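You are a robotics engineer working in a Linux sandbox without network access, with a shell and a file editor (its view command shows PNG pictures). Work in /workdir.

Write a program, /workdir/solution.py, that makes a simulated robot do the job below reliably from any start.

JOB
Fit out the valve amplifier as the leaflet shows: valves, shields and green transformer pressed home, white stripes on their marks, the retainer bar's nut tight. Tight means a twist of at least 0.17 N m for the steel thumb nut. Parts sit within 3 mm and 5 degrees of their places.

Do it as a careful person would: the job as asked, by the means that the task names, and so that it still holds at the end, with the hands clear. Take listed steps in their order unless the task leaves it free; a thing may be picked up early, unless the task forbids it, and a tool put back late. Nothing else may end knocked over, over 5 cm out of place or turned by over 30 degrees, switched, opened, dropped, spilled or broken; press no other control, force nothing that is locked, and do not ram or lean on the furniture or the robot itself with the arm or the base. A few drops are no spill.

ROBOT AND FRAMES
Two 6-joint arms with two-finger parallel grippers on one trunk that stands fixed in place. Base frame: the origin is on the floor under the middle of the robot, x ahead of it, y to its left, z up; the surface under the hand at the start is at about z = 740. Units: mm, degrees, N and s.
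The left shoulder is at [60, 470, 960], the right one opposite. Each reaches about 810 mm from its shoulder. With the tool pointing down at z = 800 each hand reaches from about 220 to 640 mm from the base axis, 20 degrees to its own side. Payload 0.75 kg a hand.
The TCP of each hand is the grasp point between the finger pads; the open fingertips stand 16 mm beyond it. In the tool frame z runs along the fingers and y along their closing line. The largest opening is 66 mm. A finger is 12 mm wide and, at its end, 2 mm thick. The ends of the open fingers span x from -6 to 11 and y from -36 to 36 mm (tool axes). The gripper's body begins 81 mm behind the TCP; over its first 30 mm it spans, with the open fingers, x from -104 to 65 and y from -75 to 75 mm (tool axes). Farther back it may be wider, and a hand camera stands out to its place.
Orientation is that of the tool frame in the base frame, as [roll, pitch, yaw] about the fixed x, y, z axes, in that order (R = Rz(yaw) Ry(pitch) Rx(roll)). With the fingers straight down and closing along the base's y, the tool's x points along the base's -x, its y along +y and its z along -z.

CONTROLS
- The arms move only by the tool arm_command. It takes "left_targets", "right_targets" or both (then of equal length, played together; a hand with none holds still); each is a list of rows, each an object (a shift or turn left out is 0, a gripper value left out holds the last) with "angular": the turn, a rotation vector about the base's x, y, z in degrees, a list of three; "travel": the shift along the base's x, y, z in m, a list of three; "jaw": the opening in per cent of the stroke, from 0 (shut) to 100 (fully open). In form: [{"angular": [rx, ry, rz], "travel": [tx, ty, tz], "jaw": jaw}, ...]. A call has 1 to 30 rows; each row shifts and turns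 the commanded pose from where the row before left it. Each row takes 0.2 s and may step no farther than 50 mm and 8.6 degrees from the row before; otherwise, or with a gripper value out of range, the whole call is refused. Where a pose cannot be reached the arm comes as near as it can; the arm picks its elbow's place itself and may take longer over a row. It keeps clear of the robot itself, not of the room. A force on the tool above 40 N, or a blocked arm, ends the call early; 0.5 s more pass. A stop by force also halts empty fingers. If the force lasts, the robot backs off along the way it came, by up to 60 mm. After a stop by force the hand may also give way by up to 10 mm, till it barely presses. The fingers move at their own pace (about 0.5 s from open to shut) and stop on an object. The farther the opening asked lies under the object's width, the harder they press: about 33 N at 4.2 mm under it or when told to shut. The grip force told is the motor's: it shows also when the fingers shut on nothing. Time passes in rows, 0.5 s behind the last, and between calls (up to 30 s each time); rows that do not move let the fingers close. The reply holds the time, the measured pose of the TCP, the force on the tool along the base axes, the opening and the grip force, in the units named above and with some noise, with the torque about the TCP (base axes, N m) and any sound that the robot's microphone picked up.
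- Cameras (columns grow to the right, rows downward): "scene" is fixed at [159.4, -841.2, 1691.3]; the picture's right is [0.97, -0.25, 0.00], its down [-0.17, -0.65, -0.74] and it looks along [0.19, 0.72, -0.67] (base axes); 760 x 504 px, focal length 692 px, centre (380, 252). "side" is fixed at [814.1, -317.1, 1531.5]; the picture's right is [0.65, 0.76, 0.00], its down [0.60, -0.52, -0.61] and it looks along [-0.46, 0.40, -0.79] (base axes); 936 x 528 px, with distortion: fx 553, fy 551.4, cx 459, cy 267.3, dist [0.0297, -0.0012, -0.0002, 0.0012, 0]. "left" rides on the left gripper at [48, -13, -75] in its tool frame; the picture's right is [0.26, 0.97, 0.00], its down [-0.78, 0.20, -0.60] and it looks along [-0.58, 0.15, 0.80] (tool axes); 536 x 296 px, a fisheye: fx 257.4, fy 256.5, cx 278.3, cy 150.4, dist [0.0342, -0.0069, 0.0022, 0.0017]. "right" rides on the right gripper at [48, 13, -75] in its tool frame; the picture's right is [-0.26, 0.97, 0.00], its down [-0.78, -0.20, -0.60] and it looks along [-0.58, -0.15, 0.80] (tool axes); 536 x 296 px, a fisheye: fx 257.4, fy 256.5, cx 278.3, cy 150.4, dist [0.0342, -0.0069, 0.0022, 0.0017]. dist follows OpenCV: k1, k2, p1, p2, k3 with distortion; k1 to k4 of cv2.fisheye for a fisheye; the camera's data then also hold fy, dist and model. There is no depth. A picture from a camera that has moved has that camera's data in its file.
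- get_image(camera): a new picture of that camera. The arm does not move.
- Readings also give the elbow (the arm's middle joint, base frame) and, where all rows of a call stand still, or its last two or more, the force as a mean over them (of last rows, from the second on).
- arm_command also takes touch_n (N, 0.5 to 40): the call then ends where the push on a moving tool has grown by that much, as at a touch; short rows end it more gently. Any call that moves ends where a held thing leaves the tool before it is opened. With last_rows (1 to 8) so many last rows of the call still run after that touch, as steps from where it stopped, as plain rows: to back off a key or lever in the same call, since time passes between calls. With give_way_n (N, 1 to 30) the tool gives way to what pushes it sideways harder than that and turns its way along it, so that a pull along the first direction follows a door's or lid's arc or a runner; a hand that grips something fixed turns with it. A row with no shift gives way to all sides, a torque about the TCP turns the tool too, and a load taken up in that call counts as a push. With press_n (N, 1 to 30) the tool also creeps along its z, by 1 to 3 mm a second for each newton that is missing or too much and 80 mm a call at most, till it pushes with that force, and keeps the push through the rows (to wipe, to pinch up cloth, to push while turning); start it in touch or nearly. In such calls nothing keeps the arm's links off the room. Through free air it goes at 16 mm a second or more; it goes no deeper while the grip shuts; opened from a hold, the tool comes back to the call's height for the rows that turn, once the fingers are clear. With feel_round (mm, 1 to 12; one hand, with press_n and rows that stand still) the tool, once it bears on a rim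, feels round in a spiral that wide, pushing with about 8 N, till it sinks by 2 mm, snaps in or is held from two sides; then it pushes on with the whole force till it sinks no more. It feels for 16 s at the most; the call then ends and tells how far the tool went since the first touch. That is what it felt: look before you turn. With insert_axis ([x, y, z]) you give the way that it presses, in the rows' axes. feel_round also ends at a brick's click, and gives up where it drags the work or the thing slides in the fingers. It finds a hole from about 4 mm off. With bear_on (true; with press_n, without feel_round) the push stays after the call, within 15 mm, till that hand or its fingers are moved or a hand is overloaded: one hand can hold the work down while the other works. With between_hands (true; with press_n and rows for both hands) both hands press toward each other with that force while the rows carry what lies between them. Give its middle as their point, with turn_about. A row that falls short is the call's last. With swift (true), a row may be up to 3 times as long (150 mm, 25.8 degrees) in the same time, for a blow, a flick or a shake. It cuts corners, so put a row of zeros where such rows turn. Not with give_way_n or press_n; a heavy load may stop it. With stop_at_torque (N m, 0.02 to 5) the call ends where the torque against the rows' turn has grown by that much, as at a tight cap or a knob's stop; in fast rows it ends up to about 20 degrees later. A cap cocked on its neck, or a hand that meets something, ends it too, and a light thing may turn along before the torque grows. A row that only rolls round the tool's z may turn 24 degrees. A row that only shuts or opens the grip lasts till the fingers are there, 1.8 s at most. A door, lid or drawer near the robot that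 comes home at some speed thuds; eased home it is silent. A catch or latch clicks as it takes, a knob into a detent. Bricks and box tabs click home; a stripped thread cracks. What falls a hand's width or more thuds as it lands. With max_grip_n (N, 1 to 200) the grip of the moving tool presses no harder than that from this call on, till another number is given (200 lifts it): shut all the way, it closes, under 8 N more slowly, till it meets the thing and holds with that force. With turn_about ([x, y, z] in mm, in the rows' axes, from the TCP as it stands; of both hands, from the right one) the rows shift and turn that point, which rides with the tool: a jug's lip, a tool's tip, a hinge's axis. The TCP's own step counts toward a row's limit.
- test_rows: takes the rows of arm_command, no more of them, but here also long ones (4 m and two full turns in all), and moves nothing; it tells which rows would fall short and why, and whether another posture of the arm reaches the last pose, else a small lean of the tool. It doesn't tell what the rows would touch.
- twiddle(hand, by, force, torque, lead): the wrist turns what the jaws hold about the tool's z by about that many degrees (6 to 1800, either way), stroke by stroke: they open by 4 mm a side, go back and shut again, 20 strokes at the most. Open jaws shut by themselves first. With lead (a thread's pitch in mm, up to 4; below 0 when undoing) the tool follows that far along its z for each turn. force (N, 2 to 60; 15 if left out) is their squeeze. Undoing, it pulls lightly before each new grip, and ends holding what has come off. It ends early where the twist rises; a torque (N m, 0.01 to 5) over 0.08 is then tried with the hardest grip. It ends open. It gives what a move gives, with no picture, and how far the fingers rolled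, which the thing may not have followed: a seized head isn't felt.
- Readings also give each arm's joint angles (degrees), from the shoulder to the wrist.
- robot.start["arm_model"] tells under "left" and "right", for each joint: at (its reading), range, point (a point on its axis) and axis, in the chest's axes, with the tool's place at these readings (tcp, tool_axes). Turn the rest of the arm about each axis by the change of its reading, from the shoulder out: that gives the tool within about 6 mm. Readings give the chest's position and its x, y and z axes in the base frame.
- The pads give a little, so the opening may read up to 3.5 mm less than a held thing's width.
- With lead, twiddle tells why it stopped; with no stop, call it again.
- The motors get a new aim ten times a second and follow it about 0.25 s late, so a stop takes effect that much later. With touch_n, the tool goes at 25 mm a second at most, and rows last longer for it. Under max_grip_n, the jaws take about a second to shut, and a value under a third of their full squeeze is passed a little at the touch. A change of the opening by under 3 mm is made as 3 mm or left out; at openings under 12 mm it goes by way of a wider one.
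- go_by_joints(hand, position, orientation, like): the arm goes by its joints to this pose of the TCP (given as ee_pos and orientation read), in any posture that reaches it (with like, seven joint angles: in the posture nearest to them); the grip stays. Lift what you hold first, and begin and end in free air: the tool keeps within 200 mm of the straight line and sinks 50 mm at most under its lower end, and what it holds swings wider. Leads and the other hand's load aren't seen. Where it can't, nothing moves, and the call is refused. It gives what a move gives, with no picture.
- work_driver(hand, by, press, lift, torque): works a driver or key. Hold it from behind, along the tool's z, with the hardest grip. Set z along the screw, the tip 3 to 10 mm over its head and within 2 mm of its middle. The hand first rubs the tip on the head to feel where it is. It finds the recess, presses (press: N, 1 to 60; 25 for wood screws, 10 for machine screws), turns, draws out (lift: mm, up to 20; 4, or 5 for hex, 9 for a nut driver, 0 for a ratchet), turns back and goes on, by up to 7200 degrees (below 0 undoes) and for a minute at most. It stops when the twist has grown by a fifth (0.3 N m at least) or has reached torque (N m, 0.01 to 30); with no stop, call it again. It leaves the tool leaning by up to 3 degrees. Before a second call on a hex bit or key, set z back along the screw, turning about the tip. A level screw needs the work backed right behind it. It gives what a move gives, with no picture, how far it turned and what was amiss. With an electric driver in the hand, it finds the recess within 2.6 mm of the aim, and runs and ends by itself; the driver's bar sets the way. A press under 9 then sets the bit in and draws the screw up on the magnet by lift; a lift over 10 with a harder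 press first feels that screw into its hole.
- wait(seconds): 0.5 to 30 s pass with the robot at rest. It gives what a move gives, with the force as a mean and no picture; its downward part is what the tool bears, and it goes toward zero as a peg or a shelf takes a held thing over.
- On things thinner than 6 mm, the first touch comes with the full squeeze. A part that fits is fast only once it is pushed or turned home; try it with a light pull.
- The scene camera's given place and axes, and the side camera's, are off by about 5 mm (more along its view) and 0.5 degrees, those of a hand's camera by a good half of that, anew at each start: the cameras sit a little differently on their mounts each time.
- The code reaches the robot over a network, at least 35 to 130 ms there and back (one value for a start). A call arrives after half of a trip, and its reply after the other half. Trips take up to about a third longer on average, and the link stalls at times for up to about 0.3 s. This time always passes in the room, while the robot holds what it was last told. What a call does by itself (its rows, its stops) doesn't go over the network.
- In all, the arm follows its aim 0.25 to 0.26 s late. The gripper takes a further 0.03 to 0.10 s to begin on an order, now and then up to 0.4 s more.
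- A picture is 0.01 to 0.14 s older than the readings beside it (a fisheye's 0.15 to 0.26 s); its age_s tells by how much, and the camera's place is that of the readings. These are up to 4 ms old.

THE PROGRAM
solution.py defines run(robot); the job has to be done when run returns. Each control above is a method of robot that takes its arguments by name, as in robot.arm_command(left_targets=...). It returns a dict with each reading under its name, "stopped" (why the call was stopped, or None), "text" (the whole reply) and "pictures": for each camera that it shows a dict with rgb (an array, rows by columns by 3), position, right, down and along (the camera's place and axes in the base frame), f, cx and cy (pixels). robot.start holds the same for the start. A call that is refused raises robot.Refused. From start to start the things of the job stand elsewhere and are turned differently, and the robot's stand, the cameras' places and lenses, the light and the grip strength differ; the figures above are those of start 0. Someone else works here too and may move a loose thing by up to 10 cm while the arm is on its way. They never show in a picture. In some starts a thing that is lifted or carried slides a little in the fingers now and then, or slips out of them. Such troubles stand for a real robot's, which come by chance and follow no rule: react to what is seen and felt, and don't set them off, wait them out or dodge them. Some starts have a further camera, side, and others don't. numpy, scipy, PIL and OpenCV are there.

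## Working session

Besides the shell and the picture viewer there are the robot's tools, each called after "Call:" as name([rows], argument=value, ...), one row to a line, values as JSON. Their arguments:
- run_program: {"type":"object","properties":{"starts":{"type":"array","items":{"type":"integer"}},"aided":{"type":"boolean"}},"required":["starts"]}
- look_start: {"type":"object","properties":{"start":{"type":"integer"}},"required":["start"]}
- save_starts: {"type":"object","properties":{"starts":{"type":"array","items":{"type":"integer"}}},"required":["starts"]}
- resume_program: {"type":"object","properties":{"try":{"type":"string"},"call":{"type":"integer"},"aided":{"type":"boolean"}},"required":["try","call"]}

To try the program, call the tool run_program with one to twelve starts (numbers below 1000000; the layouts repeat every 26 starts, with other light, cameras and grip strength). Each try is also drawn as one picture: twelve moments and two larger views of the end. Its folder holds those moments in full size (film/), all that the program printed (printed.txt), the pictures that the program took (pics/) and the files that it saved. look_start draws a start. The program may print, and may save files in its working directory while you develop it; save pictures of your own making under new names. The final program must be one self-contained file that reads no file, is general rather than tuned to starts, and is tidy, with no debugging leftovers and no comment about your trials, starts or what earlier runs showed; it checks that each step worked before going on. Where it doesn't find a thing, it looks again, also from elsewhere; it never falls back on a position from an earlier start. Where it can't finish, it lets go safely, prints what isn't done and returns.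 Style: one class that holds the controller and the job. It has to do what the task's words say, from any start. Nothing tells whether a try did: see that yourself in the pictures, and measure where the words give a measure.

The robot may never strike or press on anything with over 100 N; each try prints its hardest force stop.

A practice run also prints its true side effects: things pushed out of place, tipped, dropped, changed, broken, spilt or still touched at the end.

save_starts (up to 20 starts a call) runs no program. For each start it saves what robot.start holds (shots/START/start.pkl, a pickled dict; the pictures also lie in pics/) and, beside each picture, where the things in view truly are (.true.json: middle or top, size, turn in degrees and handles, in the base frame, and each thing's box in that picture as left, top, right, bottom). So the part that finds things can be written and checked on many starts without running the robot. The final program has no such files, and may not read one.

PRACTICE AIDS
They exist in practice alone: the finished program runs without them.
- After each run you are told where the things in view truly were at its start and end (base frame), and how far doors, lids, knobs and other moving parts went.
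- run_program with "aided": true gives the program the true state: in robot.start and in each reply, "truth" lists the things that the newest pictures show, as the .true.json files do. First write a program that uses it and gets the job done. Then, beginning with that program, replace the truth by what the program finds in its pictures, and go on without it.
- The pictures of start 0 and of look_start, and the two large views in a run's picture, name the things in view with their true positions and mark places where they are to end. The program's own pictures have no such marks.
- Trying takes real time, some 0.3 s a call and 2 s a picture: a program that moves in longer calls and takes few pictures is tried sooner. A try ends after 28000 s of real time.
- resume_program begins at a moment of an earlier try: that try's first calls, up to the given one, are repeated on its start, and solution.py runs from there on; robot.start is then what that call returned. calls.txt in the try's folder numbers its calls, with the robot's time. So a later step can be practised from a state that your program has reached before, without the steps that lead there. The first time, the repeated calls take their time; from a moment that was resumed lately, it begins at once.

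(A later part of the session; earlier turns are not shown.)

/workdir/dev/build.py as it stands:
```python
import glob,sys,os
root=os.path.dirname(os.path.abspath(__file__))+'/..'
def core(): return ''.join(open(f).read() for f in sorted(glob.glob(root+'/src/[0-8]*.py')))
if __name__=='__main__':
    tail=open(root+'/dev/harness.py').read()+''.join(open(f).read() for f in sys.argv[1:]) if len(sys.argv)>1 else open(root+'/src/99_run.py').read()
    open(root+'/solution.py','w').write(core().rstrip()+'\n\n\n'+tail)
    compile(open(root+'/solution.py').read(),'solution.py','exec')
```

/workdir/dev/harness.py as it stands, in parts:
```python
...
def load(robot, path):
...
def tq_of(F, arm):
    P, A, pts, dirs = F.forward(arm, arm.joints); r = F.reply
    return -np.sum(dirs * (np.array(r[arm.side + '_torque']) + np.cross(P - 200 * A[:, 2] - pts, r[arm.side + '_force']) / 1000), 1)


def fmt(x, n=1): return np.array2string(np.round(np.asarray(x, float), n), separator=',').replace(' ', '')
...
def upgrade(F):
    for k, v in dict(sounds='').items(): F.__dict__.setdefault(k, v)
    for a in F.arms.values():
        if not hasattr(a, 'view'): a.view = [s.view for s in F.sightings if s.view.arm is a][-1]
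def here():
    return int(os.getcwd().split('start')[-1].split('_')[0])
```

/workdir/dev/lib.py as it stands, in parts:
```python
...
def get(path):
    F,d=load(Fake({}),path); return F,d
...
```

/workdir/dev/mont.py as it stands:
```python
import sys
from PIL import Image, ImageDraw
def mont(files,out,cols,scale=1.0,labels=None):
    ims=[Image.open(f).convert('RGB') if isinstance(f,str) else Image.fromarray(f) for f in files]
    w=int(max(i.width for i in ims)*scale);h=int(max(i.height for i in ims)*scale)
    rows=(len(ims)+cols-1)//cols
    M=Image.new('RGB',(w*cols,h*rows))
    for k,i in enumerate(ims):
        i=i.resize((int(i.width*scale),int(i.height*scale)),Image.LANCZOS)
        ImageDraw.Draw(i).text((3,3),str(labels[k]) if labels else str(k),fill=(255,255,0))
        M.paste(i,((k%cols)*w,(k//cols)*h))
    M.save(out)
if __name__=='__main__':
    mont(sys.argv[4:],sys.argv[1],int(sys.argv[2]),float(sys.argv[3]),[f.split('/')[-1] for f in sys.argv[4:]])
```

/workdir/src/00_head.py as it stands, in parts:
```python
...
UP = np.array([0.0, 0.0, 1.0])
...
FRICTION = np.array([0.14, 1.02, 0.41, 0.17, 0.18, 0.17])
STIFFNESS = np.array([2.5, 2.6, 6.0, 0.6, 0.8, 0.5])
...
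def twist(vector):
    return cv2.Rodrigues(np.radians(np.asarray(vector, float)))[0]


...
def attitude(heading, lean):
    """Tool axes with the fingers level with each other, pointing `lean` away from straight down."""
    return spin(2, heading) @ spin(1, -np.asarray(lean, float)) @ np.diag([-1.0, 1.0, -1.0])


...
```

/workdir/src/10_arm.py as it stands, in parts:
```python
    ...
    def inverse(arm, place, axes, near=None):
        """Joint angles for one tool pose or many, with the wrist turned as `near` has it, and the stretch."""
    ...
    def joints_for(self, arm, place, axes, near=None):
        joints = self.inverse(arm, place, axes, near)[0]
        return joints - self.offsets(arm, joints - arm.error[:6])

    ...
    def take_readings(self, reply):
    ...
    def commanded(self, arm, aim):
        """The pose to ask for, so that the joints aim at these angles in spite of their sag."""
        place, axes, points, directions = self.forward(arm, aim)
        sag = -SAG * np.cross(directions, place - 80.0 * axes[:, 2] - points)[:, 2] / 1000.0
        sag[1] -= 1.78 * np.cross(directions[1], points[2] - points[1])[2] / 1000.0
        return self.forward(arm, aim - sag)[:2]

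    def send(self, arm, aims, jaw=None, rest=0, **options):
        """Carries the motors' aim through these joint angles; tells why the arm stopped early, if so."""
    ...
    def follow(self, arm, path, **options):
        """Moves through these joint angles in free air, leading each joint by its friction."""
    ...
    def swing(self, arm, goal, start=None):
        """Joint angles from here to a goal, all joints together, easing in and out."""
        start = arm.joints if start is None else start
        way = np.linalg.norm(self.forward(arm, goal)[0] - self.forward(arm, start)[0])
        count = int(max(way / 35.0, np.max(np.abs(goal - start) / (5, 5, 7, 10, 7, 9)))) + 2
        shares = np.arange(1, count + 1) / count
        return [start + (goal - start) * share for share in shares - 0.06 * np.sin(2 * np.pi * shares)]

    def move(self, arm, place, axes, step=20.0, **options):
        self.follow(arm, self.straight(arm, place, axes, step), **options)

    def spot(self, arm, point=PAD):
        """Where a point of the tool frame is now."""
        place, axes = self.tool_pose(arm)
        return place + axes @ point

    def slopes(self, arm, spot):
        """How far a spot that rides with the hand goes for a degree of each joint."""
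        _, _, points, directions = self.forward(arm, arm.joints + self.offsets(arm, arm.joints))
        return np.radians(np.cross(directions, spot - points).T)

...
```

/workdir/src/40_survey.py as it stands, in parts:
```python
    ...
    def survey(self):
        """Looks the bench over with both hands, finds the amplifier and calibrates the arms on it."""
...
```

```bash
cd /workdir/dev; cat > tr2.py <<'E'
from lib import *
F,d=get(glob.glob('/workdir/runs/'+sys.argv[1]+'.pkl')[0]); a,b=int(sys.argv[2]),int(sys.argv[3]); V=d['views']; arm=V[-1].arm; cmd=None
for n,name,kw,r in d['log']:
    if name!='arm_command' or n>b or n<a-1: continue
    F.take_readings(r); j=arm.joints.copy()
    if cmd is None: cmd=F.commanded(arm,j); j0=j; c0=F.inverse(arm,*cmd,j)[0]; continue
    for x in kw[arm.side+'_targets']: cmd=(cmd[0]+np.array(x['travel'])*1000,twist(x.get('angular',[0,0,0]))@cmd[1])
    c=F.inverse(arm,*cmd,j)[0]; f=lambda v:' '.join('%5.2f'%x for x in v)
    print(n,'cmd',f(c-c0),'| q',f(j-j0),'| tq/k',f(tq_of(F,arm)/STIFFNESS))
E
python3 tr2.py 035*/m6 274 288;  python3 tr2.py 035*/m5 233 245
```

```text
274 cmd  0.05  0.40  0.02 -0.00 -0.19 -0.00 | q  0.07  0.26  0.29 -0.02 -0.66  0.10 | tq/k -0.01  0.61  0.28 -0.06 -0.54 -0.03
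275 cmd  0.05  0.40  0.02  0.00  0.26 -0.00 | q  0.03  0.42  0.30  0.05 -0.42 -0.22 | tq/k -0.03  0.47  0.09 -0.11  0.45 -0.10
276 cmd  0.09 -1.58 -0.07  0.00 -0.07  0.00 | q  0.07  0.42  0.25 -0.08 -0.33 -0.09 | tq/k  0.26 -1.01 -0.03 -0.11  0.52 -0.01
277 cmd  0.13 -1.72 -0.08  0.00 -0.26  0.00 | q  0.12  0.32  0.37  0.15 -0.62 -0.09 | tq/k  0.02 -1.20  0.18  0.08 -0.50  0.04
278 cmd -0.22 -1.71 -0.08 -0.00 -0.46  0.01 | q -0.06  0.28  0.37  0.03 -0.56 -0.27 | tq/k  0.03 -1.18 -0.04 -0.15 -0.16 -0.06
279 cmd  0.11 -1.71 -0.08 -0.00 -0.59  0.00 | q -0.05  0.24  0.39  0.13 -0.59 -0.32 | tq/k  0.16 -1.05 -0.07  0.19 -0.10  0.15
280 cmd  0.20 -1.71 -0.08 -0.00 -0.68  0.00 | q  0.01  0.29  0.28  0.14 -1.26 -0.23 | tq/k  0.12 -1.15  0.28  0.15 -0.52  0.15
281 cmd -0.14  0.68  0.05 -0.01 -0.71 -0.00 | q -0.01  0.34  0.30  0.25 -1.22 -0.43 | tq/k -0.11  1.17  0.37 -0.02 -0.29  0.01
282 cmd -0.16  0.83  0.05 -0.10 -0.02 -0.19 | q -0.00  0.31  0.35  0.23 -1.26 -0.32 | tq/k  0.00  1.51  0.42 -0.24  0.33 -0.12
283 cmd  0.29  0.83  0.05  0.19 -0.02 -0.18 | q  0.03  0.64  0.38  0.11 -0.73 -0.68 | tq/k  0.23  0.48  0.15  0.30 -0.27  0.19
284 cmd -0.14  0.86  0.05 -0.09 -0.70 -0.19 | q -0.02  0.87  0.41  0.21 -0.91 -0.74 | tq/k -0.17  0.70  0.11  0.16 -0.27  0.17
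285 cmd -0.17  0.81  0.05 -0.10  0.33 -0.19 | q -0.10  0.88  0.39  0.21 -0.87 -0.42 | tq/k -0.19  0.57  0.34  0.01  0.55  0.03
286 cmd  0.50  0.85  0.05  0.22 -0.27 -0.18 | q  0.02  0.87  0.43  0.14 -1.03 -0.66 | tq/k  0.50  0.98  0.49  0.21 -0.56  0.04
287 cmd  0.15  0.89  0.05  0.19 -1.12 -0.18 | q  0.13  0.90  0.41 -0.02 -1.22 -0.45 | tq/k  0.04  1.58  0.17  0.18 -0.65 -0.00
288 cmd -0.16  0.80  0.05 -0.10  0.45 -0.19 | q -0.02  0.89  0.40  0.22 -0.88 -0.45 | tq/k -0.07  0.52  0.02  0.08  0.91  0.14
233 cmd  0.03  2.18 -0.16 -0.02 -0.33  0.03 | q  0.24 -0.08  0.56 -0.27 -1.02  0.07 | tq/k  0.05  0.71  0.14  0.06 -0.01  0.11
234 cmd -0.14 -0.15 -0.01  0.00 -0.41 -0.00 | q  0.22 -0.10  0.55 -0.20 -0.96 -0.07 | tq/k -0.00 -1.09 -0.05  0.11  0.08  0.09
235 cmd -0.25 -0.33 -0.00  0.00 -0.42 -0.00 | q  0.22 -0.15  0.44 -0.21 -0.59 -0.04 | tq/k -0.04 -1.25 -0.26  0.09  0.36  0.08
236 cmd -0.35 -0.42  0.00  0.01 -0.66 -0.00 | q  0.21 -0.09  0.23 -0.65 -0.56  0.30 | tq/k  0.00 -1.40 -0.17 -0.10 -0.35 -0.06
237 cmd -0.35 -0.42  0.00  0.01 -0.80 -0.01 | q  0.08 -0.21  0.38 -0.57 -0.67  0.20 | tq/k -0.09 -1.21 -0.27 -0.04 -0.03  0.02
238 cmd -0.07 -0.42  0.01  0.01 -0.95 -0.01 | q  0.09 -0.18  0.31  0.03 -1.33 -0.22 | tq/k -0.12 -1.26  0.16  0.23 -0.36  0.20
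239 cmd -0.39 -0.41 -0.01  0.01  0.08 -0.01 | q  0.04 -0.26  0.42 -0.25 -0.46 -0.14 | tq/k -0.21 -1.27 -0.08 -0.09  0.33 -0.08
240 cmd -0.02  2.29 -0.17 -0.21 -0.63  0.03 | q  0.04 -0.28  0.80 -0.06 -1.44 -0.50 | tq/k  0.07  0.95  0.26 -0.09  0.17 -0.06
241 cmd -0.04  2.81 -0.22 -0.22 -1.07  0.00 | q  0.06 -0.23  0.73 -0.07 -1.42 -0.48 | tq/k  0.12  1.42  0.14 -0.08 -0.48 -0.16
242 cmd  0.03  3.22 -0.07 -0.18 -0.68 -0.12 | q  0.14 -0.24  0.82 -0.33 -1.68 -0.22 | tq/k  0.14  1.85  0.09 -0.08  0.42 -0.08
243 cmd -0.05  3.13 -0.08 -0.47  0.32 -0.12 | q  0.22 -0.14  0.81  0.04 -1.23 -0.87 | tq/k -0.47  1.29  0.32  0.13  0.57  0.16
244 cmd -0.42  3.22 -0.08 -0.47 -0.63 -0.11 | q  0.25  0.22  0.80 -0.19 -1.56 -0.31 | tq/k -0.60  0.77  0.26 -0.14 -0.25 -0.03
245 cmd -0.26  3.79 -0.15 -0.48 -1.41 -0.09 | q  0.23  0.35  0.70 -0.13 -1.68 -0.20 | tq/k -0.45  2.24  0.09 -0.25 -0.23 -0.23
```

```bash
cd /workdir; cat > dev/e15.py <<'E'
def run(robot):
    import glob
    F, d = load(robot, glob.glob(f'/workdir/runs/03[12]_start{here()}/survey.pkl')[0]); upgrade(F); F.parts = []; rng = np.random.default_rng(1)
    arm = F.arms['left']; pt = np.array([15, 0, 45.]); raw = []
    for (x, y, head, lean), runup, prof in [((420, 130, -40, 15), (.6, 1.2, 1.2), (1, 1, .5, 0)), ((420, 130, -40, 15), (.4, .9, .9), (1, .5, 0)), ((420, 130, -40, 15), (.6, 1.2, 1.2), (1, 0)),
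                                ((500, 50, -90, 30), (.6, 1.2, 1.2), (1, 1, .5, 0)), ((500, 50, -90, 30), (.6, 1.2, 1.2), (1, .75, .5, .25, 0)), ((500, 50, -90, 30), (.6, 1.2, 1.2), (1, 0))]:
        A = attitude(head, lean); print('--', x, y, head, lean, runup, prof)
        for trial in range(3):
            G = np.array([x, y, 925.]) + rng.normal(0, 3, 3) * (1, 1, 0)
            F.follow(arm, F.swing(arm, F.joints_for(arm, G + (-30, 10, 30) - A @ pt, A)), rest=1)
            F.move(arm, G + 5 * UP - A @ pt, A, 10., rest=2); out = []
            ru = np.array([runup[0], 0, 0, runup[1], runup[2], 0])
            for it in range(6):
                h = F.spot(arm, pt); S = F.slopes(arm, h); miss = G - h; miss = miss - S[:, 1] * miss[2] / S[2, 1]; out.append(fmt(miss[:2]))
                if it == 5: break
                fl = (S - np.outer(S[:, 1], S[2] / S[2, 1])) * (1, 0, 0, 1, 1, 0); ch = np.linalg.solve(fl.T @ fl + np.diag([.5, 1, 1, .2, .1, 1]), fl.T @ miss)
                aim = arm.aim + ch if it else np.where(ru > 0, arm.joints + FRICTION, arm.aim) + ch
                F.send(arm, [aim - ru * u for u in prof], rest=1)
            print('  ', *out, 'z %.1f' % (h - G)[2])
    for i in range(8):
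        F.send(arm, [], rest=1); r = F.reply; print(r['left_joint angles'], r['left_ee_pos'], r['left_orientation'])
E
python3 dev/build.py dev/e15.py
```

```text
(no output)
```

Call:
resume_program(try="031_start0", call=67)

```text
start 0: the program ran to its end; ended at 287 s after 134 calls; force stops 0; side effects: none; picture: runs/036_start0/film.png
truly, at the start (base frame, mm): valve amplifier middle [461.0, 57.0, 822.0], turned -93.0 degrees; retainer bar middle [317.0, -125.0, 756.0], turned -80.0 degrees; large valve middle [610.0, -66.0, 787.0], turned -35.0 degrees; large valve middle [622.0, -154.0, 787.0], turned 85.0 degrees; small valve middle [604.0, -13.0, 768.0], turned -164.0 degrees; small valve middle [271.0, -24.0, 768.0], turned -52.0 degrees; small valve middle [561.0, -206.0, 768.0], turned 65.0 degrees; green transformer middle [393.0, -161.0, 781.0], turned -65.0 degrees; valve shield middle [309.0, 85.0, 773.0], turned 87.0 degrees; valve shield middle [326.0, 140.0, 773.0], turned -177.0 degrees; valve shield middle [342.0, 202.0, 773.0], turned 31.0 degrees; steel thumb nut middle [263.0, 230.0, 747.0], turned -92.0 degrees; orange block middle [410.0, 263.0, 765.0], turned -94.0 degrees; short cream block middle [330.0, 263.0, 752.0], turned -90.0 degrees; wooden rest middle [317.0, -125.0, 746.0], turned 10.0 degrees; teal block middle [410.0, 337.0, 777.0], turned -98.0 degrees
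truly, at the end (base frame, mm): valve amplifier middle [461.0, 57.0, 822.0], turned -93.0 degrees; retainer bar middle [317.0, -125.0, 756.0], turned -80.0 degrees; large valve middle [610.0, -66.0, 787.0], turned -35.0 degrees; large valve middle [622.0, -154.0, 787.0], turned 85.0 degrees; small valve middle [604.0, -13.0, 768.0], turned -164.0 degrees; small valve middle [271.0, -24.0, 768.0], turned -52.0 degrees; small valve middle [561.0, -206.0, 768.0], turned 65.0 degrees; green transformer middle [393.0, -161.0, 781.0], turned -65.0 degrees; valve shield middle [309.0, 85.0, 773.0], turned 87.0 degrees; valve shield middle [326.0, 140.0, 773.0], turned -177.0 degrees; valve shield middle [342.0, 202.0, 773.0], turned 31.0 degrees; steel thumb nut middle [263.0, 230.0, 747.0], turned -92.0 degrees; tall brown block middle [570.0, 263.0, 790.0], turned -86.0 degrees; orange block middle [490.0, 263.0, 765.0], turned -88.0 degrees; valve rack middle [468.0, -131.0, 751.0], turned -90.0 degrees; amplifier leaflet middle [767.0, 37.0, 873.0], turned -86.0 degrees
-- 420 130 -40 15 (0.6, 1.2, 1.2) (1, 1, 0.5, 0)
   [-0.2,-0.8] [-2.,0.5] [-0.1,-0.3] [-0.4,0.2] [-2.1,2.] [1.5,-1.2] z 5.6
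   [2.6,1.] [-0.6,2.1] [0.2,-0.3] [-0.9,0.6] [-0.1,0.3] [0.5,0.2] z 3.7
   [1.2,-2.1] [0.7,-0.2] [-1.9,-0.5] [0.6,-0.4] [-1.4,0.8] [0.6,-0.2] z 5.0
-- 420 130 -40 15 (0.4, 0.9, 0.9) (1, 0.5, 0)
   [1.1,0.3] [-0.7,1.2] [0.7,1.5] [-2.,-0.9] [-0.4,0.4] [1.,-1.5] z 4.1
   [2.3,-0.2] [-0.2,2.2] [-0.9,1.3] [1.1,-1.3] [-0.5,0.5] [-0.5,1.] z 5.1
   [1.4,-0.4] [-0.6,1.4] [-0.6,0.3] [0.9,-0.7] [-0.8,0.7] [-0.9,0.4] z 3.0
-- 420 130 -40 15 (0.6, 1.2, 1.2) (1, 0)
   [2.5,-1.3] [-0.2,1.6] [-0.8,0.4] [0.3,-0.5] [-0.9,1.3] [0.8,-0.9] z 4.3
   [2.1,-1.3] [-1.5,1.] [-0.6,1.] [-0.4,-0.5] [-0.5,-0.8] [-0.6,0.5] z 3.9
   [1.5,-0.4] [1.8,-1.4] [-0.9,1.9] [0.3,0.8] [-0.2,-0.] [0.5,-0.5] z 3.7
-- 500 50 -90 30 (0.6, 1.2, 1.2) (1, 1, 0.5, 0)
   [1.3,1.] [-0.7,0.9] [-0.1,-0.1] [0.2,-0.5] [-1.4,0.8] [0.6,0.8] z 5.2
   [1.,2.2] [-0.2,1.2] [2.1,-1.8] [-0.3,0.3] [-0.1,0.7] [0.6,-0.9] z 2.8
   [1.9,0.8] [0.2,1.2] [-2.3,1.7] [-0.2,-1.1] [1.7,-1.5] [0.,0.4] z 3.4
-- 500 50 -90 30 (0.6, 1.2, 1.2) (1, 0.75, 0.5, 0.25, 0)
   [1.1,-2.1] [-2.,0.4] [-0.4,0.6] [-1.5,-0.4] [0.1,-0.7] [1.1,1.] z 6.1
   [1.1,-0.3] [-2.6,1.8] [-0.9,0.8] [0.8,-0.9] [-1.4,0.8] [0.5,-0.4] z 5.7
   [0.5,1.4] [-0.2,0.6] [-0.7,0.1] [-0.8,0.1] [1.6,-0.6] [-2.1,0.8] z 4.8
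-- 500 50 -90 30 (0.6, 1.2, 1.2) (1, 0)
   [1.,-0.2] [1.5,-2.] [-1.,1.5] [1.6,-1.2] [-2.,0.8] [1.,-0.1] z 7.2
   [-0.7,0.5] [-1.2,1.1] [0.1,0.1] [0.,0.5] [0.9,0.] [0.2,1.6] z 8.2
   [1.,-1.] [0.1,0.5] [-0.6,0.4] [-0.9,-0.3] [0.8,0.3] [-0.3,-0.2] z 7.7
[36.2, 39.5, 0.0, 51.1, 22.0, 71.9, -62.6] [499.6, 60.2, 973.5] [175.2, 27.5, 83.8]
[36.2, 39.5, 0.0, 51.2, 22.0, 71.8, -62.6] [499.8, 59.9, 973.3] [175.3, 27.5, 83.8]
[36.2, 39.5, 0.0, 51.2, 22.0, 71.8, -62.6] [499.7, 59.9, 973.1] [175.3, 27.5, 83.8]
[36.2, 39.5, 0.0, 51.2, 22.0, 71.8, -62.6] [499.6, 59.9, 972.8] [175.3, 27.5, 83.8]
[36.2, 39.5, 0.0, 51.3, 22.1, 71.8, -62.6] [499.3, 60.0, 972.6] [175.4, 27.5, 83.8]
[36.2, 39.5, 0.0, 51.3, 22.1, 71.8, -62.6] [499.2, 60.1, 972.4] [175.4, 27.4, 83.8]
[36.2, 39.5, 0.0, 51.3, 22.1, 71.8, -62.6] [499.2, 60.1, 972.3] [175.4, 27.4, 83.8]
[36.2, 39.5, 0.0, 51.3, 22.1, 71.8, -62.6] [499.1, 60.1, 972.1] [175.4, 27.4, 83.9]
```

```bash
cd /workdir; ls; ls src dev; wc -l src/*.py; cat src/00_head.py src/05_init.py src/10_arm.py
```

```text
dev
pics
runs
shots
solution.py
src
start0
dev:
V.pkl
V2.pkl
ba1.py
ba2.py
ba3.py
ba_amp.py
base.py
build.py
cam.py
e1.py
e10.py
e11.py
e12.py
e13.py
e14.py
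e15.py
e2.py
e3.py
e4.py
e5.py
e6.py
e7.py
e8.py
e9.py
ed.py
feas.py
feas2.py
fr.py
fr2.py
fr3.py
harness.py
lib.py
mont.py
ortho.py
plan_plot.py
plot.py
reach.py
sag.py
st.py
survey.py
survey.txt
sv.py
sweep.py
t1.py
t10.py
t11.py
t12.py
t2.py
t3.py
t4.py
t5.py
t6.py
t7.py
t8.py
t9.py
t_amp.py
tips.py
tips2.py
tq.py
tr.py
tr2.py
v1.png
v2.png
views.py
vw.py

src:
00_head.py
05_init.py
10_arm.py
20_see.py
30_amp.py
35_parts.py
40_survey.py
50_plan.py
60_grasp.py
70_handle.py
75_fit.py
80_job.py
  140 src/00_head.py
   14 src/05_init.py
  235 src/10_arm.py
  157 src/20_see.py
  191 src/30_amp.py
  218 src/35_parts.py
   52 src/40_survey.py
   89 src/50_plan.py
  146 src/60_grasp.py
  181 src/70_handle.py
  186 src/75_fit.py
   30 src/80_job.py
 1639 total
"""Fits out the valve amplifier with two soft arms and their hand cameras.

Lengths are in mm, angles in degrees.  The arms are calibrated on the amplifier
itself, and all places are kept in that calibrated frame.
"""
from types import SimpleNamespace as Record

import cv2
import numpy as np
from scipy import ndimage
from scipy.spatial.transform import Rotation

SIDES = ("left", "right")
UP = np.array([0.0, 0.0, 1.0])
TABLE = 740.0

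# The arms: link lengths, joint ranges, friction band (half, degrees), stiffness (N m a degree),
# sag (degrees for each m of the hand's lever) and the middle of the pads in the tool frame.
UPPER_ARM, FOREARM, HAND, ELBOW_BEND = 305.94, 300.0, 200.0, 11.31
JOINT_LOW = np.array([-165.0, -95.0, 20.0, -160.0, 7.0, -163.0])
JOINT_HIGH = np.array([165.0, 69.3, 168.0, 160.0, 118.0, 163.0])
FRICTION = np.array([0.14, 1.02, 0.41, 0.17, 0.18, 0.17])
STIFFNESS = np.array([2.5, 2.6, 6.0, 0.6, 0.8, 0.5])
SHOULDER_ZERO = 0.3
SAG = np.array([0.0, 2.06, 0.57, 3.0, 2.6, 0.0])
PAD = np.array([3.0, 0.0, 6.0])
STROKE = 66.0

# Outline of a fingertip as its camera sees it, in tool axes, y from the pad.
FINGER_OUTLINE = np.array([[13.7, 14.45, -12.0], [7.7, 3.45, 16.0], [7.7, 0.0, 16.0], [-1.5, 0.0, 16.0], [-14.6, 3.6, -20.0]])
# Cross sections of a finger: z, x from and to, y from and to.
FINGER_SECTIONS = np.array([[16, -2, 10, 0, 2], [0, -8, 12, 1, 8], [-20, -17, 17, 3, 18], [-45, -27, 29, 5, 25], [-66, -20, 20, 6, 25]], float)
# The rest of the hand as boxes: x, y and z from and to.
HAND_BOXES = [(-20, 20, -76, 76, -95, -68), (-38, 20, -27, 27, -130, -95), (-112, -55, -30, 30, -130, -90), (-55, -38, -20, 20, -130, -105),
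              (20, 62, -24, 24, -92, -70), (-30, 30, -30, 30, -215, -130)]

# The amplifier in its own frame: x along the rows of sockets, the marks point to -y.
DECK, DECK_HALF, RIM = 790.0, np.array([111.7, 74.5]), 802.0
SOCKETS = {"green": [(80.0, -41.0)], "large": [(74.0, 41.0), (0.0, 41.0)], "small": [(26.0, -41.0), (-26.0, -41.0), (-78.0, -41.0)]}
RINGS = {"green": (9.8, 17.5), "large": (9.8, 17.5), "small": (6.3, 11.7)}
POST, POST_SHOULDER, POST_TOP = (37.0, 41.0), 884.0, 905.0
PITCH, NUT_RUN = 1.0, 6.0
MAINS, MAINS_HALF, MAINS_TOP = (-77.0, 41.0), (31.0, 28.0), 850.0

# The parts: radius, height, where the pads may take them (along the heading, above the foot),
# how far along the fingers, and the height of the foot at home.
SHAPES = {
    "small": Record(radius=10.4, height=56.0, grips=[(0, 27), (0, 35), (0, 43)], depth=6.0, home=795.5),
    "large": Record(radius=16.5, height=95.0, grips=[(0, 44), (0, 59), (0, 74)], depth=6.0, home=791.5),
    "green": Record(radius=16.5, height=61.0, grips=[(0, 30), (0, 42), (0, 54)], depth=6.0, home=791.5),
    "shield": Record(radius=14.0, height=66.0, grips=[(0, 32), (0, 45), (0, 58)], depth=6.0, home=790.0),
    "bar": Record(radius=17.0, height=8.0, grips=[(-36, 5), (-45, 5), (36, 5)], depth=12.0, home=POST_SHOULDER),
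    "nut": Record(radius=12.0, height=14.0, grips=[(0, 10.0)], depth=12.0, home=POST_SHOULDER + 8.0),
}
NAMES = {"small": "small valve", "large": "large valve", "green": "green transformer", "shield": "shield", "bar": "retainer bar", "nut": "thumb nut"}
COUNTS = {"green": 1, "large": 2, "small": 3, "shield": 3, "bar": 1, "nut": 1}
BAR_HALF, BAY_HALF = 56.0, 215.0
FIELD_LOW, FIELD_STEP, FIELD_SIZE = np.array([200.0, -640.0, TABLE]), 6.0, (100, 210, 28)
LEANS, TURN_STEP, OPENING = np.arange(-60.0, 76.0, 5.0), 7.5, 11.0
TURNED = ("green", "large", "nut")


class Trouble(Exception):
    """A step did not work out; the message says which."""


def spin(axis, angle):
    """Rotation matrix about the x (0), y (1) or z (2) axis; angle may be an array."""
    angle = np.radians(angle)
    i, j = (axis + 1) % 3, (axis + 2) % 3
    matrix = np.zeros(np.shape(angle) + (3, 3))
    matrix[..., axis, axis] = 1.0
    matrix[..., i, i] = matrix[..., j, j] = np.cos(angle)
    matrix[..., j, i] = np.sin(angle)
    matrix[..., i, j] = -np.sin(angle)
    return matrix


def twist(vector):
    return cv2.Rodrigues(np.radians(np.asarray(vector, float)))[0]


def untwist(matrix):
    return Rotation.from_matrix(matrix).as_rotvec(degrees=True)


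def attitude(heading, lean):
    """Tool axes with the fingers level with each other, pointing `lean` away from straight down."""
    return spin(2, heading) @ spin(1, -np.asarray(lean, float)) @ np.diag([-1.0, 1.0, -1.0])


def wrap(angle):
    return (angle + 180.0) % 360.0 - 180.0


def unit(vectors):
    return vectors / (np.linalg.norm(vectors, axis=-1, keepdims=True) + 1e-12)


def bearing(vector):
    return np.degrees(np.arctan2(vector[..., 1], vector[..., 0]))


def compass(angle):
    angle = np.radians(angle)
    return np.stack([np.cos(angle), np.sin(angle), np.zeros_like(angle)], -1)


def rings(*circles, at=0.0):
    """Points on level circles, each given by its radius and height."""
    return np.vstack([radius * compass(np.arange(0.0, 360.0, 7.5)) + (at, 0.0, z) for radius, z in circles])


def slab(half_x, half_y, *heights):
    return np.array([(x, y, z) for x in (-half_x, half_x) for y in (-half_y, half_y) for z in heights])


# How the things look, as convex pieces: points, the layer that is higher inside, edge points, slack in mm.
LOOKS = {
    "small": [(rings((10.1, 43.5), (7.5, 49.5), (1.5, 53.0)), "-light", 20, 0.1), (rings((6.5, 17.0), (6.5, 43.0)), "-light", 24, 1.0)],
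    "large": [(rings((16.5, 11.0), (16.5, 31.0)), "-light", 24, 0.1), (rings((9.5, 31.0), (9.5, 79.0)), "-light", 16, 2.0),
              (rings(*((15.5 * np.cos(a), 79.0 + 15.5 * np.sin(a)) for a in np.linspace(0.0, 1.5, 9))), "-light", 24, 0.1)],
    "green": [(rings((16.5, 11.0), (16.5, 61.0)), "green", 48, 0.1)],
    "shield": [(rings((14.0, 0.0), (14.0, 64.5), (12.7, 66.0)), "any", 32, 0.1), (rings((12.7, 66.0)), "any", 16, 0.1), (rings((6.0, 66.0)), "-light", 20, 0.1)],
    "nut": [(rings((12.0, 0.0), (12.0, 14.0)), "any", 20, 0.3), (rings((11.7, 14.0)), "any", 16, 0.3), (rings((3.0, 14.0)), "-light", 16, 0.1)],
    "bar": [(slab(BAR_HALF, 17.0, 0.0, 8.0), "warm", 48, 0.1), (rings((13.0, 8.0), at=-37.0), "any", 12, 0.1),
            (rings((13.0, 8.0), at=37.0), "any", 12, 0.1), (rings((3.3, 8.0)), "-light", 8, 0.1)],
    "rack": [(slab(105.0, 55.0, 0.0, 22.0), "warm", 64, 0.5)],
}
# The stripes on the keyed parts: radii, heights, degrees to clear ground beside them, and how squarely they must be seen.
STRIPES = {"large": [(16.7, np.linspace(14.0, 28.0, 6), 13, 0.4), (16.0, np.linspace(48.0, 72.0, 6), 11, 0.9)],
           "green": [(16.7, np.linspace(20.0, 56.0, 6), 13, 0.4), (np.linspace(9.0, 14.0, 6), 61.0, 22, 0.35)]}
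# What gives a thing away: the height of a spot on its axis, a layer, its least value there, and the step of the search.
TELLTALES = {"small": (33.0, "-light", 0.17, 2.5), "large": (22.0, "-light", 0.25, 3.0), "green": (40.0, "green", 0.25, 4.0),
             "shield": (66.0, "-light", 0.3, 2.5), "nut": (14.0, "-light", 0.2, 1.5), "bar": (8.0, "warm", 0.4, 4.0), "rack": (22.0, "warm", 0.55, 8.0)}


class Fitter:
    """The controller and the job."""

    def __init__(self, robot):
        self.robot = robot
        self.arms = {side: self.make_arm(side) for side in SIDES}
        self.sounds = ""
        self.take_readings(robot.start)
        self.middle = 0.0
        self.amp = None
        self.sightings = []
        self.parts, self.fixtures, self.back = [], [], 700.0
        self.front, self.field, self.outlines = 240.0, np.full(FIELD_SIZE, 99.0, np.float32), {}
        self.body = self.body_cloud()
        for arm in self.arms.values():
            arm.grey = np.full(3, 140.0, np.float32)

    # ---------------------------------------------------------------- kinematics

    def make_arm(self, side):
        return Record(side=side, sign=-1.0 if side == "left" else 1.0,
                      shoulder=np.array([60.0, 470.0 if side == "left" else -470.0, 960.0]),
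                      error=np.zeros(15), mount=None, tips=[], slid=np.zeros(6), aim=None, joints=None, gap=STROKE, holds=None, view=None)

    @staticmethod
    def forward(arm, joints):
        """Tool place and axes, and a point and the axis of each joint."""
        axes, place, points, directions = np.eye(3), arm.shoulder, [], []
        links = ((0, 0, 0), (60.0, 0, 300.0), (0, 0, FOREARM), (0, 0, 0), (0, 0, 0), (0, 0, HAND))
        for angle, axis, link in zip(joints, (2, 1, 1, 2, 1, 2), links):
            sign = arm.sign if axis == 2 else 1.0
            points.append(place)
            directions.append(sign * axes[:, axis])
            axes = axes @ spin(axis, sign * angle)
            place = place + axes @ link
        return place, axes, np.array(points), np.array(directions)

    @staticmethod
    def inverse(arm, place, axes, near=None):
        """Joint angles for one tool pose or many, with the wrist turned as `near` has it, and the stretch."""
        wrist = place - axes[..., 2] * HAND - arm.shoulder
        stretch = np.linalg.norm(wrist, axis=-1)
        span = np.minimum(stretch, UPPER_ARM + FOREARM - 0.01)
        lift = np.degrees(np.arccos((UPPER_ARM ** 2 + span ** 2 - FOREARM ** 2) / (2 * UPPER_ARM * span)))
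        bend = np.degrees(np.arccos((span ** 2 - UPPER_ARM ** 2 - FOREARM ** 2) / (2 * UPPER_ARM * FOREARM)))
        shoulder = np.degrees(np.arccos(wrist[..., 2] / stretch)) - lift - ELBOW_BEND
        elbow = bend + ELBOW_BEND
        rest = np.swapaxes(spin(2, bearing(wrist)) @ spin(1, shoulder + elbow), -1, -2) @ axes
        roll = arm.sign * bearing(rest[..., 2])
        pitch = np.degrees(np.arccos(np.clip(rest[..., 2, 2], -1, 1)))
        turn = arm.sign * np.degrees(np.arctan2(rest[..., 2, 1], -rest[..., 2, 0]))
        flip = np.abs(wrap(roll - (0.0 if near is None else near[3]))) > (135.0 if near is None else 90.0)
        joints = [arm.sign * bearing(wrist), shoulder, elbow, wrap(roll + 180 * flip), np.where(flip, -pitch, pitch), wrap(turn + 180 * flip)]
        return np.stack(joints, -1), stretch

    def levers(self, arm, joints):
        """How far the weight of the hand bears on the shoulder, elbow and wrist, in m beyond the usual."""
        place, _, points, directions = self.forward(arm, joints)
        lever = -np.cross(directions, place - points)[:, 2] / 1000.0
        return lever[[1, 2, 4]] - (0.55, 0.35, 0.08)

    def offsets(self, arm, joints):
        """What the joints truly stand at, less what they read."""
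        offsets = arm.error[:6].copy()
        offsets[[1, 2, 4]] += arm.error[6:9] * self.levers(arm, joints)
        return offsets

    def tool_pose(self, arm, joints=None):
        joints = arm.joints if joints is None else joints
        return self.forward(arm, joints + self.offsets(arm, joints))[:2]

    def joints_for(self, arm, place, axes, near=None):
        joints = self.inverse(arm, place, axes, near)[0]
        return joints - self.offsets(arm, joints - arm.error[:6])

    # ---------------------------------------------------------------- motion

    def take_readings(self, reply):
        for arm in self.arms.values():
            read = np.delete(np.array(reply[arm.side + "_joint angles"], float), 2)
            axes = Rotation.from_euler("xyz", reply[arm.side + "_orientation"], degrees=True).as_matrix()
            fine = self.inverse(arm, np.array(reply[arm.side + "_ee_pos"], float), axes, read)[0]
            arm.joints = fine if np.abs(fine - read).max() < 2.0 else read
            arm.gap = reply[arm.side + "_gripper_width"]
            arm.aim = arm.joints if arm.aim is None else arm.aim
        self.reply = reply
        self.sounds += " ".join(line for line in reply.get("text", "").splitlines() if "heard" in line)

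    def commanded(self, arm, aim):
        """The pose to ask for, so that the joints aim at these angles in spite of their sag."""
        place, axes, points, directions = self.forward(arm, aim)
        sag = -SAG * np.cross(directions, place - 80.0 * axes[:, 2] - points)[:, 2] / 1000.0
        sag[1] -= 1.78 * np.cross(directions[1], points[2] - points[1])[2] / 1000.0
        return self.forward(arm, aim - sag)[:2]

    def send(self, arm, aims, jaw=None, rest=0, **options):
        """Carries the motors' aim through these joint angles; tells why the arm stopped early, if so."""
        rows, aim = [], arm.aim
        before = self.commanded(arm, aim)
        for aim in aims:
            after = self.commanded(arm, aim)
            shift, turn = after[0] - before[0], untwist(after[1] @ before[1].T)
            parts = int(max(np.linalg.norm(shift) / 49.0, np.linalg.norm(turn) / 8.5)) + 1
            rows += [{"travel": (shift / parts / 1000.0).tolist(), "angular": (turn / parts).tolist()} for _ in range(parts)]
            before, arm.slid = after, np.zeros(6)
        rows += [{"travel": [0.0, 0.0, 0.0]} for _ in range(rest)]
        if jaw is not None:
            rows[0]["jaw"] = float(np.clip(100.0 * jaw / STROKE, 0.0, 100.0))
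        for first in range(0, len(rows), 30):
            self.take_readings(self.robot.arm_command(**{arm.side + "_targets": rows[first:first + 30]}, **options))
            if self.reply["stopped"]:
                arm.aim = arm.joints
                return self.reply["stopped"]
        arm.aim = aim
        return None

    def follow(self, arm, path, **options):
        """Moves through these joint angles in free air, leading each joint by its friction."""
        start = last = arm.joints
        lead = np.where(arm.slid != 0, arm.slid, np.clip(arm.aim - start, -FRICTION, FRICTION))
        arm.aim, aims = start + lead, []
        for joints in path:
            moves = np.abs(joints - last) > (0.02, 0.06, 0.06, 0.06, 0.06, 0.1)
            lead = np.where(moves, np.sign(joints - last) * FRICTION, lead)
            last = np.where(moves, joints, last)
            aims.append(last + lead)
        stopped = self.send(arm, aims, **options)
        if stopped:
            raise Trouble(f"the {arm.side} arm was stopped: {stopped}")
        arm.slid = lead * ((np.abs(arm.joints - start) > 0.3) & (np.sign(arm.joints - start) == np.sign(lead)))

    def straight(self, arm, place, axes, step=20.0, start=None):
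        """Joint angles along a straight line of the tool."""
        joints = arm.joints if start is None else start
        here, now = self.tool_pose(arm, joints)
        turn = untwist(axes @ now.T)
        count = int(max(np.linalg.norm(place - here) / step, np.linalg.norm(turn) / 6.0)) + 1
        path = []
        for share in np.arange(1, count + 1) / count:
            joints = self.joints_for(arm, here + share * (place - here), twist(share * turn) @ now, joints)
            path.append(joints)
        return path

    def swing(self, arm, goal, start=None):
        """Joint angles from here to a goal, all joints together, easing in and out."""
        start = arm.joints if start is None else start
        way = np.linalg.norm(self.forward(arm, goal)[0] - self.forward(arm, start)[0])
        count = int(max(way / 35.0, np.max(np.abs(goal - start) / (5, 5, 7, 10, 7, 9)))) + 2
        shares = np.arange(1, count + 1) / count
        return [start + (goal - start) * share for share in shares - 0.06 * np.sin(2 * np.pi * shares)]

    def move(self, arm, place, axes, step=20.0, **options):
        self.follow(arm, self.straight(arm, place, axes, step), **options)

    def spot(self, arm, point=PAD):
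        """Where a point of the tool frame is now."""
        place, axes = self.tool_pose(arm)
        return place + axes @ point

    def slopes(self, arm, spot):
        """How far a spot that rides with the hand goes for a degree of each joint."""
        _, _, points, directions = self.forward(arm, arm.joints + self.offsets(arm, arm.joints))
        return np.radians(np.cross(directions, spot - points).T)

    def fine_change(self, arm, spot, shift):
        """Joint changes that shift a spot a little, with the sticky elbow held still."""
        slopes = self.slopes(arm, spot) * (1, 1, 0, 1, 1, 0)
        return np.linalg.solve(slopes.T @ slopes + np.diag([0.05, 0.05, 1, 0.2, 0.05, 1]), slopes.T @ shift)

    def settle(self, arm, point, goal, within=0.5, height=1.5):
        """Brings a point of the tool frame to rest at a goal in free air."""
        for _ in range(7):
            place, axes = self.tool_pose(arm)
            miss = goal - place - axes @ point
            if np.hypot(*miss[:2]) < within and abs(miss[2]) < height:
                return
            if np.linalg.norm(miss) > 5.0:
                self.move(arm, place + miss, axes, 8.0, rest=2)
            else:
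                self.follow(arm, [arm.joints + self.fine_change(arm, goal, miss * (1, 1, abs(miss[2]) > 0.7 * height))], rest=1)

    def set_jaw(self, arm, gap, rest=3):
        self.send(arm, [], jaw=gap, rest=rest)

    # ---------------------------------------------------------------- touch

    def bearing_on(self, arm, spot, joints, force):
        """The aim at which the arm, held at these angles, pushes down on a spot with this force."""
        torques = np.degrees(self.slopes(arm, spot)).T @ (-UP * force) / 1000.0
        return joints + torques / STIFFNESS + FRICTION * (0, 1, 0, 0, 0, 0)

    def relax(self, arm):
        self.send(arm, [arm.joints], rest=1)

    def lower(self, arm, point, goal, axes):
        """Lets a point of the hand down to just over a goal in stages; tells whether nothing held it up."""
        while self.spot(arm, point)[2] > goal[2] + 5.0:
            stage = np.append(goal[:2], max(self.spot(arm, point)[2] - 15.0, goal[2] + 2.5))
            self.move(arm, stage - axes @ point, axes, 6.0, rest=2)
            if self.spot(arm, point)[2] > stage[2] + 5.0:
                self.relax(arm)
                return False
        return True

    def feel_shoulder(self, arm):
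        """Takes from the shoulder's torque how far it trails its aim."""
        place, axes, points, directions = self.forward(arm, arm.joints)
        force = np.array(self.reply.get(arm.side + "_mean force") or self.reply[arm.side + "_force"], float)
        torque = self.reply[arm.side + "_torque"] + np.cross(place - HAND * axes[:, 2] - points[1], force) / 1000.0
        arm.aim = arm.aim.copy()
        arm.aim[1] = arm.joints[1] + (SHOULDER_ZERO - torque @ directions[1]) / STIFFNESS[1]

    def touch_down(self, arm, point, goal):
        """Lets a point of the hand sink toward a goal with a light push at most; gives the height that is left."""
        for _ in range(8):
            here = self.spot(arm, point)
            if here[2] < goal[2] + 0.5:
                break
            self.feel_shoulder(arm)
            change = self.fine_change(arm, here, np.append(np.clip(goal - here, -1.5, 1.5)[:2], -4.0))
            lead = np.where(np.abs(change) > 0.02, np.sign(change) * FRICTION, np.clip(arm.aim - arm.joints, -FRICTION, FRICTION))
            lead[2] = arm.aim[2] - arm.joints[2]
            self.send(arm, [arm.joints + change + lead], rest=2)
            if here[2] - self.spot(arm, point)[2] < 0.6:
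                break
        return self.spot(arm, point)[2] - goal[2]

    def seek(self, arm, point, goal, drop, widest=4.5):
        """Slides a lightly pressed point round a goal in a widening spiral; tells whether it sank by `drop`."""
        here = self.spot(arm, point)
        base, bias = arm.joints + self.fine_change(arm, here, (goal - here) * (1, 1, 0) - 2.0 * UP), np.zeros(3)
        for first in range(1, int(10 * widest) - 8, 4):
            if self.spot(arm, point)[2] < goal[2] - drop:
                return True
            steps = np.arange(first, first + 4.0)
            spots = (0.8 + 0.1 * steps)[:, None] * compass(30.0 * steps)
            changes = [self.fine_change(arm, here, spot + bias) for spot in spots]
            self.send(arm, [self.bearing_on(arm, here, base + change + 0.8 * np.sign(change) * FRICTION * (1, 0, 0, 1, 1, 0), 2.0) for change in changes])
            bias = np.clip(bias + 0.4 * (goal + spots[-1] - self.spot(arm, point)) * (1, 1, 0), -3.0, 3.0)
        return self.spot(arm, point)[2] < goal[2] - drop

    def press(self, arm, point, home):
        """Pushes straight down ever harder till the part snaps in; tells whether it did."""
        base = arm.joints
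        for force in (6.0, 10.0, 13.0, 16.0, 19.0, 22.0, 25.0, 28.0):
            stopped = self.send(arm, [self.bearing_on(arm, home, base, force)], rest=2)
            miss = self.spot(arm, point) - home
            if "snap" in self.sounds or "pop" in self.sounds or stopped or miss[2] < -6.0 or np.hypot(*miss[:2]) > 7.0:
                break
        self.relax(arm)
        return "snap" in self.sounds
```

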